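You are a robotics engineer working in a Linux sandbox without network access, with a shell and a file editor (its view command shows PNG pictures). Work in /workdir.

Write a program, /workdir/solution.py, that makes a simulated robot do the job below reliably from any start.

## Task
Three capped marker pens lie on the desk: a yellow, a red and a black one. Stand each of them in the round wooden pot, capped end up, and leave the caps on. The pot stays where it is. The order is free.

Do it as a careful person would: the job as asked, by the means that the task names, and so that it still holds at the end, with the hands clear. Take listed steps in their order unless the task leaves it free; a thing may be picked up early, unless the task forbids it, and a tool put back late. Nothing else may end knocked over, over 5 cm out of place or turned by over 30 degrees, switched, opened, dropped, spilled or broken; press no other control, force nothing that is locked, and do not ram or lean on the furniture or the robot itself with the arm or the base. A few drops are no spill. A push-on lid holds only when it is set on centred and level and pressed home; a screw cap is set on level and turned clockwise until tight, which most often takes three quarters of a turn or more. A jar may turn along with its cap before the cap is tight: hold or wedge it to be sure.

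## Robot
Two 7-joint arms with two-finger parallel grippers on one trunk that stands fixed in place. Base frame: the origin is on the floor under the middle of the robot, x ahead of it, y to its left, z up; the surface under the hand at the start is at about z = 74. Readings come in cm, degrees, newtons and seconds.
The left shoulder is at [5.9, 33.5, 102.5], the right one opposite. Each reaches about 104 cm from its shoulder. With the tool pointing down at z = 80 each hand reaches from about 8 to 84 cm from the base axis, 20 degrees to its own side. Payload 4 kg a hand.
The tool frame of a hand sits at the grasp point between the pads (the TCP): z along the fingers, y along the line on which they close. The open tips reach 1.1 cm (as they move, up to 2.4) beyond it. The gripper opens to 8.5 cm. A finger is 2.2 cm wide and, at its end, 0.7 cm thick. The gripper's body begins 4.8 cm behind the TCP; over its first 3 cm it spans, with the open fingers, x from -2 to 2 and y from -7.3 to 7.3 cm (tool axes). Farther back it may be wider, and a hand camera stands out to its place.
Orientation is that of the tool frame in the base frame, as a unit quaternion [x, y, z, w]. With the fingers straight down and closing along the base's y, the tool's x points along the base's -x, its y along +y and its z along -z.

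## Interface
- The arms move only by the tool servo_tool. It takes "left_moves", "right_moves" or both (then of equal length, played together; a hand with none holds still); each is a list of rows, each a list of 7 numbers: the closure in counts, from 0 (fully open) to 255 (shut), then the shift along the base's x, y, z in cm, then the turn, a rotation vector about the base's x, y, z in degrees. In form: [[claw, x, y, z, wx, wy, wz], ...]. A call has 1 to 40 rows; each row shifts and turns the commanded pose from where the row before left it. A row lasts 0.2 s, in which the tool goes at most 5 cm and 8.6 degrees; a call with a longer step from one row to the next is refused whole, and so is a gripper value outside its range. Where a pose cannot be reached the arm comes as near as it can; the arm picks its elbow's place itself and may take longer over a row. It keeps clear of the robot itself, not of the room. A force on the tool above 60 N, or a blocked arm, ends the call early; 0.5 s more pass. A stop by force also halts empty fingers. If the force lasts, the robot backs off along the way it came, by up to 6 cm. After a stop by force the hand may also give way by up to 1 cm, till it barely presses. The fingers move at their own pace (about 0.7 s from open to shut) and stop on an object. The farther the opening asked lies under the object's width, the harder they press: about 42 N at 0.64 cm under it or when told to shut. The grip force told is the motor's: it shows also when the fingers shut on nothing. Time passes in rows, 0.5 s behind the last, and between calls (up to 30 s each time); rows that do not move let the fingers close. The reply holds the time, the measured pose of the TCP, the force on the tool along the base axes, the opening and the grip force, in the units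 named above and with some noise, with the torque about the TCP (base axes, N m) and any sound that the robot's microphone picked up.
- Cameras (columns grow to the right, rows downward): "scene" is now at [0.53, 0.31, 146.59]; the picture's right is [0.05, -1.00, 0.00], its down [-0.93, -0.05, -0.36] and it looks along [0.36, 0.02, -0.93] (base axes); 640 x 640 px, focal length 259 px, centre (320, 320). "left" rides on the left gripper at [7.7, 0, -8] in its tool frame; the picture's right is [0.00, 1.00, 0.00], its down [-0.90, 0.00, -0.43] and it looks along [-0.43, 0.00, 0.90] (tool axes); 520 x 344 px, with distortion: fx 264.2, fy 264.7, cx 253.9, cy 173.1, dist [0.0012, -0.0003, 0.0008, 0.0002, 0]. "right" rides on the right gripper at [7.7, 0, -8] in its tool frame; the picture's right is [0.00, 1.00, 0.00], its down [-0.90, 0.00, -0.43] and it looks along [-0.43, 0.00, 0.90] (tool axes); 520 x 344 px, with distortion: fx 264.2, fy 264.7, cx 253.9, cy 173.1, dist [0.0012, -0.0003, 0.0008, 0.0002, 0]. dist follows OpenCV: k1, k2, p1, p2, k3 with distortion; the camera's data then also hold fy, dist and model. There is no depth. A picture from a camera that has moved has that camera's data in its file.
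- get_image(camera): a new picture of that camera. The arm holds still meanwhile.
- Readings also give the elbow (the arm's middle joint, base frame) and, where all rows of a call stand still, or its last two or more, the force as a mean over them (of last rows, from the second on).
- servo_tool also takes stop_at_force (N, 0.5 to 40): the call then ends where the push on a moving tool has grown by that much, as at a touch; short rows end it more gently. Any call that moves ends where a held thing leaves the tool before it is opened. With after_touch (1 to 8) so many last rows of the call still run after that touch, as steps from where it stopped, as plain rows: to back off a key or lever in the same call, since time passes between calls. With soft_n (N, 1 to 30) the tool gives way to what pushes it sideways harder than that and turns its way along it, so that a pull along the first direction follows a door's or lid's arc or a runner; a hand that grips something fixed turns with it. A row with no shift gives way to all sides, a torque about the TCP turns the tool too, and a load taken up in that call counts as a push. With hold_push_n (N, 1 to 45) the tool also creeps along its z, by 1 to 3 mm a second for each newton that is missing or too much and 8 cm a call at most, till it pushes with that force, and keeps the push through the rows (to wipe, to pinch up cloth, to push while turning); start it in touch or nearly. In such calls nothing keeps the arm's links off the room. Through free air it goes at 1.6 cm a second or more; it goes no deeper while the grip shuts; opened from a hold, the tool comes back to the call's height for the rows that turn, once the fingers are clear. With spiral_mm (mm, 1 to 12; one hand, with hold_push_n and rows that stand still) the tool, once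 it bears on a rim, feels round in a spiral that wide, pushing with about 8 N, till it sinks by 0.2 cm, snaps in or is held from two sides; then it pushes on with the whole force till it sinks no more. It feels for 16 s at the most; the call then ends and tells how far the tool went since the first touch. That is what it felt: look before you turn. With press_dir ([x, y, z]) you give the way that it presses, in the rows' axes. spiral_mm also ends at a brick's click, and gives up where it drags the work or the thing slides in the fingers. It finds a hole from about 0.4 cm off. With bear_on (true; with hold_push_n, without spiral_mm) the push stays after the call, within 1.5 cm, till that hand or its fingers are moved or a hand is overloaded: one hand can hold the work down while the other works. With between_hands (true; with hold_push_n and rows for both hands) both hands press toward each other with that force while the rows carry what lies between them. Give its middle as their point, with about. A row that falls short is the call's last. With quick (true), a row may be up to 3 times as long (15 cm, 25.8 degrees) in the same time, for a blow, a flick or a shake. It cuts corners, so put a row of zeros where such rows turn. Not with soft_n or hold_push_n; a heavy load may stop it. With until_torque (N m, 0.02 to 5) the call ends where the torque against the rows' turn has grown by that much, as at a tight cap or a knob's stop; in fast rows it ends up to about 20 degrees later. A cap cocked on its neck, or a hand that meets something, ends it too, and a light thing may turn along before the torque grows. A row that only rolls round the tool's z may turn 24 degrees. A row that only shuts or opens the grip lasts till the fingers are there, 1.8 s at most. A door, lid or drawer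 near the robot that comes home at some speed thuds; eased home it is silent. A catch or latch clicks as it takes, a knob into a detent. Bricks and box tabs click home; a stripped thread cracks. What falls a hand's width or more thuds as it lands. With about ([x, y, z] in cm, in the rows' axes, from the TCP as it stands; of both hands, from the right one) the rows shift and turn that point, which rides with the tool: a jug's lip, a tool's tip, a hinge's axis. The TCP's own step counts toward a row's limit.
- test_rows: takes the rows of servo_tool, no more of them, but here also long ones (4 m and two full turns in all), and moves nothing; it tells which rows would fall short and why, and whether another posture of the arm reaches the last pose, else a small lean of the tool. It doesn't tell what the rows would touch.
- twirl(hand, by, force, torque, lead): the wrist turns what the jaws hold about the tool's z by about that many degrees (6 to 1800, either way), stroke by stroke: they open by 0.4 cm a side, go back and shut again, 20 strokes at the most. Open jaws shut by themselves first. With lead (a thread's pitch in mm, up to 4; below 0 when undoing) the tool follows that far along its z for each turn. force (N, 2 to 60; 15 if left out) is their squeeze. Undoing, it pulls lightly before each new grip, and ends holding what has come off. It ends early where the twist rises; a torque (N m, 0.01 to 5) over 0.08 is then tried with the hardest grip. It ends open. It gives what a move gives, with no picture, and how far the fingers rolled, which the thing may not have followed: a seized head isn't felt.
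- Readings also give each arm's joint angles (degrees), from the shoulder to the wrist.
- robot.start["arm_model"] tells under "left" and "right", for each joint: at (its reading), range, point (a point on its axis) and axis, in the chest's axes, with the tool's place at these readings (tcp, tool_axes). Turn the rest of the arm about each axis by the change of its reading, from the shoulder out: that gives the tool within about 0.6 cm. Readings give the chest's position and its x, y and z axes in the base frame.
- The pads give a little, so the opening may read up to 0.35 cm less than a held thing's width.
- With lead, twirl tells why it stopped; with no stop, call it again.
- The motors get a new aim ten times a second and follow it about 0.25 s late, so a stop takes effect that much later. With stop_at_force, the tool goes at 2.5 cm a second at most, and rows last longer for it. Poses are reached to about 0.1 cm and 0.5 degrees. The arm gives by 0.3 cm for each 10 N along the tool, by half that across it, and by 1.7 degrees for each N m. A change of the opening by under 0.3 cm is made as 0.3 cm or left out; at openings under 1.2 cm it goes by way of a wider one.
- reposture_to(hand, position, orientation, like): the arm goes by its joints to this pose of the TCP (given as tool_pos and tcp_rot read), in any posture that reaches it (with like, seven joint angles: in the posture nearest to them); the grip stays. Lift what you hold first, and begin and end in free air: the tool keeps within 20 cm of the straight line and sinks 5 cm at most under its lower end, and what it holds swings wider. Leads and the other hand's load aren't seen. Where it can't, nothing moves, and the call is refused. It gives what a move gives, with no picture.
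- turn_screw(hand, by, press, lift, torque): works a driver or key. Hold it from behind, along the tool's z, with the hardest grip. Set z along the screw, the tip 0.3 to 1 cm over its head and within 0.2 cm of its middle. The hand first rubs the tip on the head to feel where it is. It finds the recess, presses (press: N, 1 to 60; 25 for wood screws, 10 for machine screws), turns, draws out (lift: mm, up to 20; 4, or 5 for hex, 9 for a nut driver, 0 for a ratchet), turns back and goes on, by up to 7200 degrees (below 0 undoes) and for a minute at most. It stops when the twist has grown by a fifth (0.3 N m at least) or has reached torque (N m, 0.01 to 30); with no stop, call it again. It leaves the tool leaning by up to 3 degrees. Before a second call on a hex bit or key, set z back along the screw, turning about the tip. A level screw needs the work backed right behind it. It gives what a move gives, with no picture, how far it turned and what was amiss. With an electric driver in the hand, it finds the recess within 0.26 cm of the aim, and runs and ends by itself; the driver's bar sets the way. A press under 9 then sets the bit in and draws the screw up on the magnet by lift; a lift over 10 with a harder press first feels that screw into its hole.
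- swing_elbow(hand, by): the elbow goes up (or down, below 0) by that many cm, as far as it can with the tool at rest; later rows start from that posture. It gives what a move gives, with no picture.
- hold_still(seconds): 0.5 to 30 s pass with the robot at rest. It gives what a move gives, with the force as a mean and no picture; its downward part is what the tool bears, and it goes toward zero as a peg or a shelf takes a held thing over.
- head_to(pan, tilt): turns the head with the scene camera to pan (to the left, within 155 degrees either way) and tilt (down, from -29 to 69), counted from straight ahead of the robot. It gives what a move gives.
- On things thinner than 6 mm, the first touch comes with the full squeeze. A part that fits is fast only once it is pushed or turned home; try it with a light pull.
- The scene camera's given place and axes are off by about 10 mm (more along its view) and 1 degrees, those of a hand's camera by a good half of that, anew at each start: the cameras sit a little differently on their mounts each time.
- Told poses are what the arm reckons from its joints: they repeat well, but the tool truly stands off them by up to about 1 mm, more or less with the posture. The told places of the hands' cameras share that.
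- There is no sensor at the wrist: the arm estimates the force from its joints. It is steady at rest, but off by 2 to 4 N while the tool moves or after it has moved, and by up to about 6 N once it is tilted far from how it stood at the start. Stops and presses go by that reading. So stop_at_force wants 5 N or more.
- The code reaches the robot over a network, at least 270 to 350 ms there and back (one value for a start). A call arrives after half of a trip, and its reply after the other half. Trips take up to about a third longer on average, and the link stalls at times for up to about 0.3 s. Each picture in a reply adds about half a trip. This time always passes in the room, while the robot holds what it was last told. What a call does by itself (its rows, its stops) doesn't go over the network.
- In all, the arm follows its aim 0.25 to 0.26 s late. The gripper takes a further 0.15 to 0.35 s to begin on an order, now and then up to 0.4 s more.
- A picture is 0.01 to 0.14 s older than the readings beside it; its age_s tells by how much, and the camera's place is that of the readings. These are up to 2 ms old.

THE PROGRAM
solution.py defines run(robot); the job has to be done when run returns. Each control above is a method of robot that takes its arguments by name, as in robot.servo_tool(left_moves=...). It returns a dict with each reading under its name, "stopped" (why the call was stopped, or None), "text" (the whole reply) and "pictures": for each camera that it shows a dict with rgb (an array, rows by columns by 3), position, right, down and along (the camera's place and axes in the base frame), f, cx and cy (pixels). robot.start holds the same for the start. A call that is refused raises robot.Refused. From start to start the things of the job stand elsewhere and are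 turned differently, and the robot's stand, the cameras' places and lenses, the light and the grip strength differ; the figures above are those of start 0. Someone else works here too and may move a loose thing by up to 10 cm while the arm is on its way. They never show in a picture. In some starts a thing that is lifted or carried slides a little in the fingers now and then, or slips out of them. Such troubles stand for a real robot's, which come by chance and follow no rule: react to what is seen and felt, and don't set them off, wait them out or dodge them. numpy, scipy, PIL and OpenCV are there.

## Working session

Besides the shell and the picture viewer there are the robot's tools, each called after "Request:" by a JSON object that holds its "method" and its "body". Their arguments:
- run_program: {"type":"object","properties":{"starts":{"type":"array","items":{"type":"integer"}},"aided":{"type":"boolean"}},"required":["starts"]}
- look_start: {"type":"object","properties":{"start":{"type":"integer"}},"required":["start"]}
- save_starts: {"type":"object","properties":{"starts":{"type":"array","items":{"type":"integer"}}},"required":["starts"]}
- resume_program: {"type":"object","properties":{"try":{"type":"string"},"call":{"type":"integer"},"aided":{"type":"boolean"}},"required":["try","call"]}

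Start 0 reads:
time_s: 0.0
left_tool_pos: [51.43, 17.59, 102.5]
left_tcp_rot: [0.0, 1.0, 0.0, 0.001]
left_contact_force: [0.0, 0.0, 0.0]
left_wrist_torque: [0.0, 0.0, 0.0]
left_finger_gap: 8.52
left_grip_force: 0.1
left_joint angles: [-7.1, 30.5, -43.5, 78.0, 20.9, 79.5, 143.9]
left_elbow: [26.68, 36.31, 139.02]
right_tool_pos: [48.1, -25.31, 100.01]
right_tcp_rot: [0.0, 1.0, 0.0, 0.001]
right_contact_force: [0.0, 0.0, 0.0]
right_wrist_torque: [0.0, 0.0, 0.0]
right_finger_gap: 8.52
right_grip_force: 0.0
right_joint angles: [-32.1, 35.2, -70.3, 91.1, 33.7, 77.8, 137.8]
right_elbow: [25.6, -46.41, 137.2]
chest position: [0.01, 0.0, 102.48]
chest axes: [[1.0, 0.0, 0.0], [0.0, 1.0, 0.0], [0.0, 0.0, 1.0]]
head pan, tilt: [2.9, 68.8]
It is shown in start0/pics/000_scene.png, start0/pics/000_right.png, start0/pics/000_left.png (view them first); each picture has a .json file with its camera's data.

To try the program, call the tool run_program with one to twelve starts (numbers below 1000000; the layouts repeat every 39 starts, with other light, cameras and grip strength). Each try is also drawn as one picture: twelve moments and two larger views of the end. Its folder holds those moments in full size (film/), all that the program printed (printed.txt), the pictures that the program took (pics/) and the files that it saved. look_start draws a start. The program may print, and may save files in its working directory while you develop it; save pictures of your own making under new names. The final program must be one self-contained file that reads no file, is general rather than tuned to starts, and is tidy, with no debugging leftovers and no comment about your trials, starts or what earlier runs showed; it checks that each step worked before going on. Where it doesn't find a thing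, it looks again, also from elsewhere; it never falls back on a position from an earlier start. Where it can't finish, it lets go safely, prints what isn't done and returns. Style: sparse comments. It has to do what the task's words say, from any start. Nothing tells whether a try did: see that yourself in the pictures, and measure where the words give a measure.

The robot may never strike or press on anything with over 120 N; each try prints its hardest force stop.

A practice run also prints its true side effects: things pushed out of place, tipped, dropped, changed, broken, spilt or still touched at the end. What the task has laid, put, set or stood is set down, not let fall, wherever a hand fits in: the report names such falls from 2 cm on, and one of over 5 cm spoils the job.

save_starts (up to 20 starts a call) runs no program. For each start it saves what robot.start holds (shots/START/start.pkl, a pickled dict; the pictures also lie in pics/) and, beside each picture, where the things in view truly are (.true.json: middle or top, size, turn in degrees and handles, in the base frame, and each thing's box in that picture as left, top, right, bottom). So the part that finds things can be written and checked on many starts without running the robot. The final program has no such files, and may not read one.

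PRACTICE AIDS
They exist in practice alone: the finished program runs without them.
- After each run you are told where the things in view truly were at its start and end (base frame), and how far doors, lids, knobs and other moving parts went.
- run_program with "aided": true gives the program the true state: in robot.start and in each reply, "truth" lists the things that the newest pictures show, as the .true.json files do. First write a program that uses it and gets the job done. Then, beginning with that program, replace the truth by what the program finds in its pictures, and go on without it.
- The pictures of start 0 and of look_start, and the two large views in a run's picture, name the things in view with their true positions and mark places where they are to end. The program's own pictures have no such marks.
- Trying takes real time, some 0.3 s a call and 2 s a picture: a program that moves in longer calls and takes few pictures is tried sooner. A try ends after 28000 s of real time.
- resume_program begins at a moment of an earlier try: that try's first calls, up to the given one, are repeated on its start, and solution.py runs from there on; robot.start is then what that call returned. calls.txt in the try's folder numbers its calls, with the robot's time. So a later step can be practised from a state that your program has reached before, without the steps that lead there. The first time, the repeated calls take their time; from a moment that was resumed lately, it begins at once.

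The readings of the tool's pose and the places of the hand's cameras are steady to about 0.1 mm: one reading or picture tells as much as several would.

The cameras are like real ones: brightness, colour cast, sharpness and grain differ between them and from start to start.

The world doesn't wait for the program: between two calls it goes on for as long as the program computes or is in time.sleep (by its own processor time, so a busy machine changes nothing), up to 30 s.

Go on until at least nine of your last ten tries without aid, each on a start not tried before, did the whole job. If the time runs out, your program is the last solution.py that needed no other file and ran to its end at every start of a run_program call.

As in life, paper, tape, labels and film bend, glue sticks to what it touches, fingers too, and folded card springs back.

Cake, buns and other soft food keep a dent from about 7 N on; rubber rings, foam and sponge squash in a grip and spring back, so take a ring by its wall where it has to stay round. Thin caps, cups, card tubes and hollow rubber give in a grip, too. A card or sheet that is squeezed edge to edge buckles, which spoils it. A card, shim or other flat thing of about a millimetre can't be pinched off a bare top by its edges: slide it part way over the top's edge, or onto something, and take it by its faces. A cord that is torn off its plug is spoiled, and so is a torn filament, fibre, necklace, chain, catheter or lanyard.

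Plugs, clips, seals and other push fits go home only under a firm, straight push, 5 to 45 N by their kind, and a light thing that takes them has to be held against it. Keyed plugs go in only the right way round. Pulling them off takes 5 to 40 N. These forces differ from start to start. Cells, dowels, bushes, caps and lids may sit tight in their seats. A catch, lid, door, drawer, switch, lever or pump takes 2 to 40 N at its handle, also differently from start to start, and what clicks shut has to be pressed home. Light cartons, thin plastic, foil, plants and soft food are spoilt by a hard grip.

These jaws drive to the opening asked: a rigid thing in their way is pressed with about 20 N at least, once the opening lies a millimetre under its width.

```bash
cd /workdir; ls -laR . | head -50; cat start0/pics/*.json; nproc; python3 -c "import numpy, scipy, cv2, PIL; print(numpy.__version__, scipy.__version__, cv2.__version__, PIL.__version__)"; python3 --version
```

```text
.:
total 16
drwxr-xr-x  4 agent agent 4096 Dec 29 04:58 .
drwxr-xr-x 22 root  root  4096 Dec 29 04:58 ..
drwxr-xr-x  2 agent agent 4096 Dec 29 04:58 pics
drwxr-xr-x  3 agent agent 4096 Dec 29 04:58 start0

./pics:
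total 8
drwxr-xr-x 2 agent agent 4096 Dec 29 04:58 .
drwxr-xr-x 4 agent agent 4096 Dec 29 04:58 ..

./start0:
total 12
drwxr-xr-x 3 agent agent 4096 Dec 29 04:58 .
drwxr-xr-x 4 agent agent 4096 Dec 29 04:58 ..
drwxr-xr-x 2 agent agent 4096 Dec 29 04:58 pics

./start0/pics:
total 1240
drwxr-xr-x 2 agent agent   4096 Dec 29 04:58 .
drwxr-xr-x 3 agent agent   4096 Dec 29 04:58 ..
-rw-r--r-- 1 agent agent    269 Jan  1  1970 000_left.json
-rw-r--r-- 1 agent agent 215172 Jan  1  1970 000_left.png
-rw-r--r-- 1 agent agent    274 Jan  1  1970 000_right.json
-rw-r--r-- 1 agent agent 250771 Jan  1  1970 000_right.png
-rw-r--r-- 1 agent agent    193 Jan  1  1970 000_scene.json
-rw-r--r-- 1 agent agent 776175 Jan  1  1970 000_scene.png
{"position": [43.74, 17.58, 110.56], "right": [0.0004, 1.0, 0.0], "down": [0.9018, -0.0004, 0.4321], "along": [0.4321, -0.0001, -0.9018], "f": 264.2, "cx": 253.9, "cy": 173.1, "fy": 264.7, "dist": [0.0012, -0.0003, 0.0008, 0.0002, 0], "model": "radial", "age_s": 0.035}{"position": [40.44, -25.31, 107.95], "right": [0.0017, 1.0, -0.0001], "down": [0.9018, -0.0015, 0.4322], "along": [0.4322, -0.0008, -0.9018], "f": 264.2, "cx": 253.9, "cy": 173.1, "fy": 264.7, "dist": [0.0012, -0.0003, 0.0008, 0.0002, 0], "model": "radial", "age_s": 0.026}{"position": [0.53, 0.31, 146.59], "right": [0.0513, -0.9987, 0.0], "down": [-0.9308, -0.0478, -0.3624], "along": [0.3619, 0.0186, -0.932], "f": 259.2, "cx": 320.0, "cy": 320.0, "age_s": 0.036}2
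2.3.5 1.16.1 4.12.0 12.3.0
Python 3.13.15
```

View /workdir/start0/pics/000_scene.png

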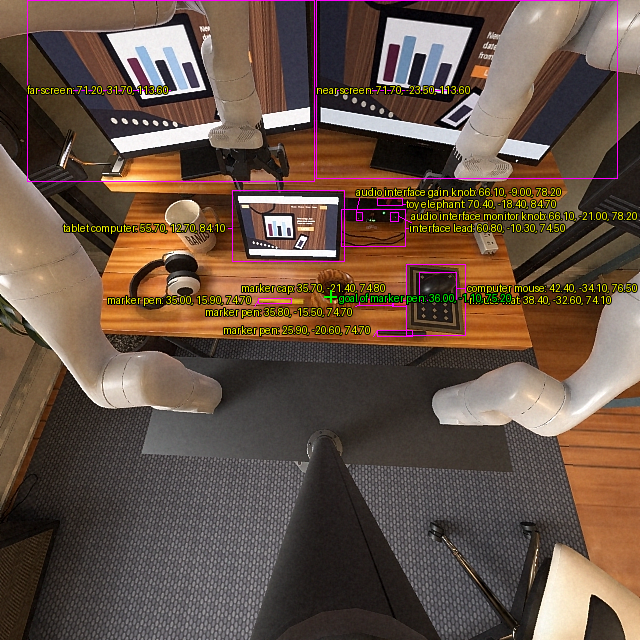

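View /workdir/start0/pics/000_right.png

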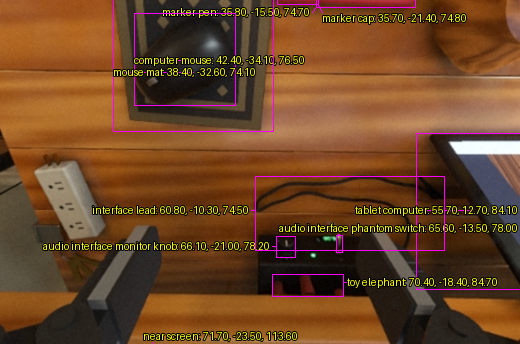

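View /workdir/start0/pics/000_left.png

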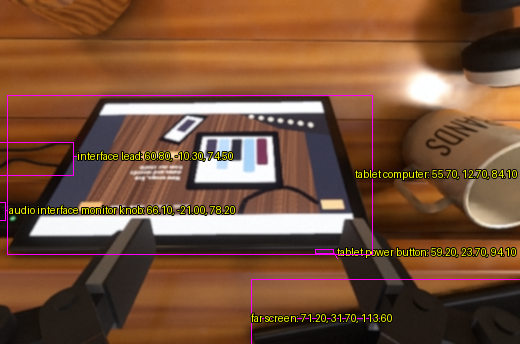

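Request:
{"method": "save_starts", "body": {"starts": [0,1,2,3,4,5,6,7,8,9,10,11,12,13,14,15,16,17,18,19]}}

```text
shots/0: start.pkl, pics/000_scene.true.json, pics/000_right.true.json, pics/000_left.true.json
shots/1: start.pkl, pics/000_scene.true.json, pics/000_right.true.json, pics/000_left.true.json
shots/2: start.pkl, pics/000_scene.true.json, pics/000_right.true.json, pics/000_left.true.json
shots/3: start.pkl, pics/000_scene.true.json, pics/000_right.true.json, pics/000_left.true.json
shots/4: start.pkl, pics/000_scene.true.json, pics/000_right.true.json, pics/000_left.true.json
shots/5: start.pkl, pics/000_scene.true.json, pics/000_right.true.json, pics/000_left.true.json
shots/6: start.pkl, pics/000_scene.true.json, pics/000_right.true.json, pics/000_left.true.json
shots/7: start.pkl, pics/000_scene.true.json, pics/000_right.true.json, pics/000_left.true.json
shots/8: start.pkl, pics/000_scene.true.json, pics/000_right.true.json, pics/000_left.true.json
shots/9: start.pkl, pics/000_scene.true.json, pics/000_right.true.json, pics/000_left.true.json
shots/10: start.pkl, pics/000_scene.true.json, pics/000_right.true.json, pics/000_left.true.json
shots/11: start.pkl, pics/000_scene.true.json, pics/000_right.true.json, pics/000_left.true.json
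shots/12: start.pkl, pics/000_scene.true.json, pics/000_right.true.json, pics/000_left.true.json
shots/13: start.pkl, pics/000_scene.true.json, pics/000_right.true.json, pics/000_left.true.json
shots/14: start.pkl, pics/000_scene.true.json, pics/000_right.true.json, pics/000_left.true.json
shots/15: start.pkl, pics/000_scene.true.json, pics/000_right.true.json, pics/000_left.true.json
shots/16: start.pkl, pics/000_scene.true.json, pics/000_right.true.json, pics/000_left.true.json
shots/17: start.pkl, pics/000_scene.true.json, pics/000_right.true.json, pics/000_left.true.json
shots/18: start.pkl, pics/000_scene.true.json, pics/000_right.true.json, pics/000_left.true.json
shots/19: start.pkl, pics/000_scene.true.json, pics/000_right.true.json, pics/000_left.true.json
```

Request:
{"method": "look_start", "body": {"start": 1}}

```text
time_s: 0.0
left_tool_pos: [44.09, 13.23, 106.87]
left_tcp_rot: [0.0, 1.0, 0.0, 0.001]
left_contact_force: [0.0, 0.0, 0.0]
left_wrist_torque: [0.0, 0.0, 0.0]
left_finger_gap: 8.52
left_grip_force: 0.0
left_joint angles: [6.6, 18.9, -29.5, 82.0, 9.3, 81.4, 143.8]
left_elbow: [19.3, 32.1, 142.39]
right_tool_pos: [55.16, -36.72, 102.14]
right_tcp_rot: [0.0, 1.0, 0.001, -0.001]
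right_contact_force: [0.0, 0.0, 0.0]
right_wrist_torque: [0.0, 0.0, 0.0]
right_finger_gap: 8.52
right_grip_force: 0.0
right_joint angles: [25.7, 32.3, 52.4, 77.9, -25.3, 82.0, -154.2]
right_elbow: [27.01, -23.81, 137.81]
chest position: [0.0, -0.01, 102.49]
chest axes: [[1.0, 0.0, 0.0], [0.0, 1.0, 0.0], [0.0, 0.0, 1.0]]
head pan, tilt: [-5.2, 60.3]
pictures: runs/002_start1/pics/000_scene.png, runs/002_start1/pics/000_right.png, runs/002_start1/pics/000_left.png
```

Request:
{"method": "save_starts", "body": {"starts": [20,21,22,23,24,25,26,27,28,29,30,31,32,33,34,35,36,37,38,39]}}

```text
shots/20: start.pkl, pics/000_scene.true.json, pics/000_right.true.json, pics/000_left.true.json
shots/21: start.pkl, pics/000_scene.true.json, pics/000_right.true.json, pics/000_left.true.json
shots/22: start.pkl, pics/000_scene.true.json, pics/000_right.true.json, pics/000_left.true.json
shots/23: start.pkl, pics/000_scene.true.json, pics/000_right.true.json, pics/000_left.true.json
shots/24: start.pkl, pics/000_scene.true.json, pics/000_right.true.json, pics/000_left.true.json
shots/25: start.pkl, pics/000_scene.true.json, pics/000_right.true.json, pics/000_left.true.json
shots/26: start.pkl, pics/000_scene.true.json, pics/000_right.true.json, pics/000_left.true.json
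shots/27: start.pkl, pics/000_scene.true.json, pics/000_right.true.json, pics/000_left.true.json
shots/28: start.pkl, pics/000_scene.true.json, pics/000_right.true.json, pics/000_left.true.json
shots/29: start.pkl, pics/000_scene.true.json, pics/000_right.true.json, pics/000_left.true.json
shots/30: start.pkl, pics/000_scene.true.json, pics/000_right.true.json, pics/000_left.true.json
shots/31: start.pkl, pics/000_scene.true.json, pics/000_right.true.json, pics/000_left.true.json
shots/32: start.pkl, pics/000_scene.true.json, pics/000_right.true.json, pics/000_left.true.json
shots/33: start.pkl, pics/000_scene.true.json, pics/000_right.true.json, pics/000_left.true.json
shots/34: start.pkl, pics/000_scene.true.json, pics/000_right.true.json, pics/000_left.true.json
shots/35: start.pkl, pics/000_scene.true.json, pics/000_right.true.json, pics/000_left.true.json
shots/36: start.pkl, pics/000_scene.true.json, pics/000_right.true.json, pics/000_left.true.json
shots/37: start.pkl, pics/000_scene.true.json, pics/000_right.true.json, pics/000_left.true.json
shots/38: start.pkl, pics/000_scene.true.json, pics/000_right.true.json, pics/000_left.true.json
shots/39: start.pkl, pics/000_scene.true.json, pics/000_right.true.json, pics/000_left.true.json
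```

```bash
cd /workdir; cat shots/0/pics/000_scene.true.json; echo; ls shots/0/pics; python3 -c "
import pickle
d=pickle.load(open('shots/0/start.pkl','rb'))
for k,v in d.items():
    if k=='pictures':
        for c,p in v.items(): print(c,{a:(b.shape if a=='rgb' else b) for a,b in p.items()})
    else: print(k,':',v)
"
```

```text
{"time_s": 0.0, "things": [{"name": "marker pen", "centre": [35.0, 15.9, 74.7], "size": [1.4, 1.3, 12.2], "yaw": 0.0, "tilt": 89, "foot_top_z": [74.0, 75.5], "box": [258, 298, 291, 303]}, {"name": "pen pot", "top": [36.0, -1.1, 75.2], "size": [7.6, 7.6], "yaw": 80.0}, {"name": "marker pen", "centre": [35.8, -15.5, 74.7], "size": [1.4, 1.3, 12.2], "yaw": -1.0, "tilt": 90, "foot_top_z": [73.8, 75.7], "box": [359, 299, 393, 305]}, {"name": "marker pen", "centre": [25.9, -20.6, 74.7], "size": [1.4, 1.3, 12.2], "yaw": 0.0, "tilt": 89, "foot_top_z": [74.0, 75.5], "box": [377, 330, 412, 336]}, {"name": "tablet power button", "centre": [59.2, 23.7, 94.1], "handles": [[59.3, 23.7, 94.2]], "moves": "slides", "axis": [-0.41, -0.01, -0.91], "now": -0.0, "shut_open": [0.0, 0.1]}, {"name": "tablet computer", "centre": [55.7, 12.7, 84.1], "size": [31.0, 11.1, 20.1], "yaw": -89.0, "tilt": 0, "foot_top_z": [74.0, 94.1], "box": [232, 190, 344, 261]}, {"name": "computer mouse", "centre": [42.4, -34.1, 76.5], "size": [7.4, 12.0, 4.4], "yaw": -150.0, "tilt": 0, "foot_top_z": [74.3, 78.7], "box": [419, 272, 456, 300]}, {"name": "far screen", "centre": [71.2, 31.7, 113.6], "size": [52.2, 16.0, 36.3], "yaw": -74.0, "tilt": 0, "foot_top_z": [95.5, 131.8], "box": [27, 0, 314, 181]}, {"name": "near screen", "centre": [71.7, -23.5, 113.6], "size": [58.7, 16.0, 36.3], "yaw": -103.0, "tilt": 0, "foot_top_z": [95.5, 131.8], "box": [316, 0, 617, 178]}, {"name": "toy elephant",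 "centre": [70.4, -18.4, 84.7], "size": [9.6, 6.2, 7.4], "yaw": -70.0, "tilt": 0, "foot_top_z": [81.0, 88.4], "box": [377, 198, 402, 205]}, {"name": "marker cap", "centre": [35.7, -21.4, 74.8], "size": [1.6, 1.6, 4.0], "yaw": -1.0, "tilt": 90, "foot_top_z": [73.7, 75.9], "box": [392, 300, 406, 306]}, {"name": "mouse mat", "centre": [38.4, -32.6, 74.1], "size": [23.0, 17.0, 0.3], "yaw": -4.0, "tilt": 0, "foot_top_z": [74.0, 74.3], "box": [406, 264, 465, 335]}, {"name": "audio interface monitor knob", "centre": [66.1, -21.0, 78.2], "handles": [[65.8, -21.0, 78.2]], "moves": "turns", "axis": [1.0, 0.0, 0.0], "pivot": [67.0, -21.0, 78.2], "now": 135.0, "shut_open": [0.0, 270.0], "box": [390, 212, 398, 221]}, {"name": "audio interface phantom switch", "centre": [65.6, -13.5, 78.0], "handles": [[65.2, -13.5, 77.8]], "moves": "turns", "axis": [0.0, 1.0, 0.0], "pivot": [66.8, -13.5, 78.5], "now": -0.0, "shut_open": [0.0, 50.0]}, {"name": "interface lead", "centre": [60.8, -10.3, 74.5], "corners": [[60.3, 1.6, 74.5], [58.6, -21.5, 74.3], [62.4, -25.3, 74.4], [70.3, -2.7, 76.1]], "top_z": 77.0, "box": [341, 209, 405, 246]}, {"name": "audio interface gain knob", "centre": [66.1, -9.0, 78.2], "handles": [[65.8, -9.0, 78.2]], "moves": "turns", "axis": [1.0, 0.0, 0.0], "pivot": [67.0, -9.0, 78.2], "now": 0.0, "shut_open": [0.0, 270.0], "box": [356, 212, 362, 220]}]}
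000_left.json
000_left.png
000_left.true.json
000_right.json
000_right.png
000_right.true.json
000_scene.json
000_scene.png
000_scene.true.json
stopped : None
text : time_s: 0.0
left_tool_pos: [51.43, 17.59, 102.5]
left_tcp_rot: [0.0, 1.0, 0.0, 0.001]
left_contact_force: [0.0, 0.0, 0.0]
left_wrist_torque: [0.0, 0.0, 0.0]
left_finger_gap: 8.52
left_grip_force: 0.1
left_joint angles: [-7.1, 30.5, -43.5, 78.0, 20.9, 79.5, 143.9]
left_elbow: [26.68, 36.31, 139.02]
right_tool_pos: [48.1, -25.31, 100.01]
right_tcp_rot: [0.0, 1.0, 0.0, 0.001]
right_contact_force: [0.0, 0.0, 0.0]
right_wrist_torque: [0.0, 0.0, 0.0]
right_finger_gap: 8.52
right_grip_force: 0.0
right_joint angles: [-32.1, 35.2, -70.3, 91.1, 33.7, 77.8, 137.8]
right_elbow: [25.6, -46.41, 137.2]
chest position: [0.01, 0.0, 102.48]
chest axes: [[1.0, 0.0, 0.0], [0.0, 1.0, 0.0], [0.0, 0.0, 1.0]]
head pan, tilt: [2.9, 68.8]
time_s : 0.0
left_tool_pos : [51.43, 17.59, 102.5]
left_tcp_rot : [0.0, 1.0, 0.0, 0.001]
left_contact_force : [0.0, 0.0, 0.0]
left_wrist_torque : [0.0, 0.0, 0.0]
left_finger_gap : 8.52
left_grip_force : 0.1
left_joint angles : [-7.1, 30.5, -43.5, 78.0, 20.9, 79.5, 143.9]
left_elbow : [26.68, 36.31, 139.02]
right_tool_pos : [48.1, -25.31, 100.01]
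right_tcp_rot : [0.0, 1.0, 0.0, 0.001]
right_contact_force : [0.0, 0.0, 0.0]
right_wrist_torque : [0.0, 0.0, 0.0]
right_finger_gap : 8.52
right_grip_force : 0.0
right_joint angles : [-32.1, 35.2, -70.3, 91.1, 33.7, 77.8, 137.8]
right_elbow : [25.6, -46.41, 137.2]
chest position : [0.01, 0.0, 102.48]
chest axes : [[1.0, 0.0, 0.0], [0.0, 1.0, 0.0], [0.0, 0.0, 1.0]]
head pan, tilt : [2.9, 68.8]
scene {'position': array([  0.53,   0.31, 146.59]), 'right': array([ 0.0513, -0.9987,  0.    ]), 'down': array([-0.9308, -0.0478, -0.3624]), 'along': array([ 0.3619,  0.0186, -0.932 ]), 'f': 259.2, 'cx': 320.0, 'cy': 320.0, 'age_s': 0.036, 'rgb': (640, 640, 3)}
right {'position': array([ 40.44, -25.31, 107.95]), 'right': array([ 1.7e-03,  1.0e+00, -1.0e-04]), 'down': array([ 0.9018, -0.0015,  0.4322]), 'along': array([ 4.322e-01, -8.000e-04, -9.018e-01]), 'f': 264.2, 'cx': 253.9, 'cy': 173.1, 'fy': 264.7, 'dist': array([ 0.0012, -0.0003,  0.0008,  0.0002,  0.    ]), 'model': 'radial', 'age_s': 0.026, 'rgb': (344, 520, 3)}
left {'position': array([ 43.74,  17.58, 110.56]), 'right': array([4.e-04, 1.e+00, 0.e+00]), 'down': array([ 9.018e-01, -4.000e-04,  4.321e-01]), 'along': array([ 4.321e-01, -1.000e-04, -9.018e-01]), 'f': 264.2, 'cx': 253.9, 'cy': 173.1, 'fy': 264.7, 'dist': array([ 0.0012, -0.0003,  0.0008,  0.0002,  0.    ]), 'model': 'radial', 'age_s': 0.035, 'rgb': (344, 520, 3)}
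arm_model : {'left': {'at': [-7.11, 30.51, -43.47, 78.04, 20.89, 79.48, 143.87], 'range': [[-175.0, 175.0], [-126.0, 126.0], [-175.0, 175.0], [2.0, 145.0], [-175.0, 175.0], [-117.0, 117.0], [-175.0, 175.0]], 'point': [[6.0, 33.0, -12.84], [5.93, 33.53, 0.0], [16.45, 35.49, 18.12], [26.74, 36.31, 36.47], [42.98, 23.73, 32.9], [51.39, 17.58, 30.98], [51.4, 17.58, 14.23]], 'axis': [[0.0, 0.0, -1.0], [-0.1239, 0.9923, 0.0], [0.5038, 0.0629, 0.8615], [0.4983, 0.7935, -0.3493], [0.7947, -0.5791, -0.1819], [0.5891, 0.808, 0.0014], [0.0014, 0.0007, -1.0]], 'slides': [False, False, False, False, False, False, False], 'tcp': [51.42, 17.59, 0.03], 'tool_axes': [[-1.0, -0.0005, -0.0014], [-0.0005, 1.0, 0.0007], [0.0014, 0.0007, -1.0]]}, 'right': {'at': [-32.11, 35.2, -70.26, 91.11, 33.73, 77.77, 137.8], 'range': [[-175.0, 175.0], [-126.0, 126.0], [-175.0, 175.0], [2.0, 145.0], [-175.0, 175.0], [-117.0, 117.0], [-175.0, 175.0]], 'point': [[6.0, -33.0, -12.84], [5.71, -33.46, 0.0], [15.65, -40.44, 17.19], [25.62, -46.44, 34.73], [40.42, -32.32, 30.69], [48.08, -25.35, 28.46], [48.09, -25.33, 11.71]], 'axis': [[0.0, 0.0, 1.0], [0.5315, 0.8471, 0.0], [-0.4883, 0.3064, -0.8172], [-0.472, 0.6949, 0.5425], [-0.7245, -0.6564, 0.2105], [-0.6715, 0.741, -0.0004], [-0.0013, -0.0006, 1.0]], 'slides': [False, False, False, False, False, False, False], 'tcp': [48.11, -25.32, -2.49], 'tool_axes': [[-1.0, 0.0004, -0.0013], [0.0004, 1.0, 0.0006], [0.0013, 0.0006, -1.0]]}}
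```

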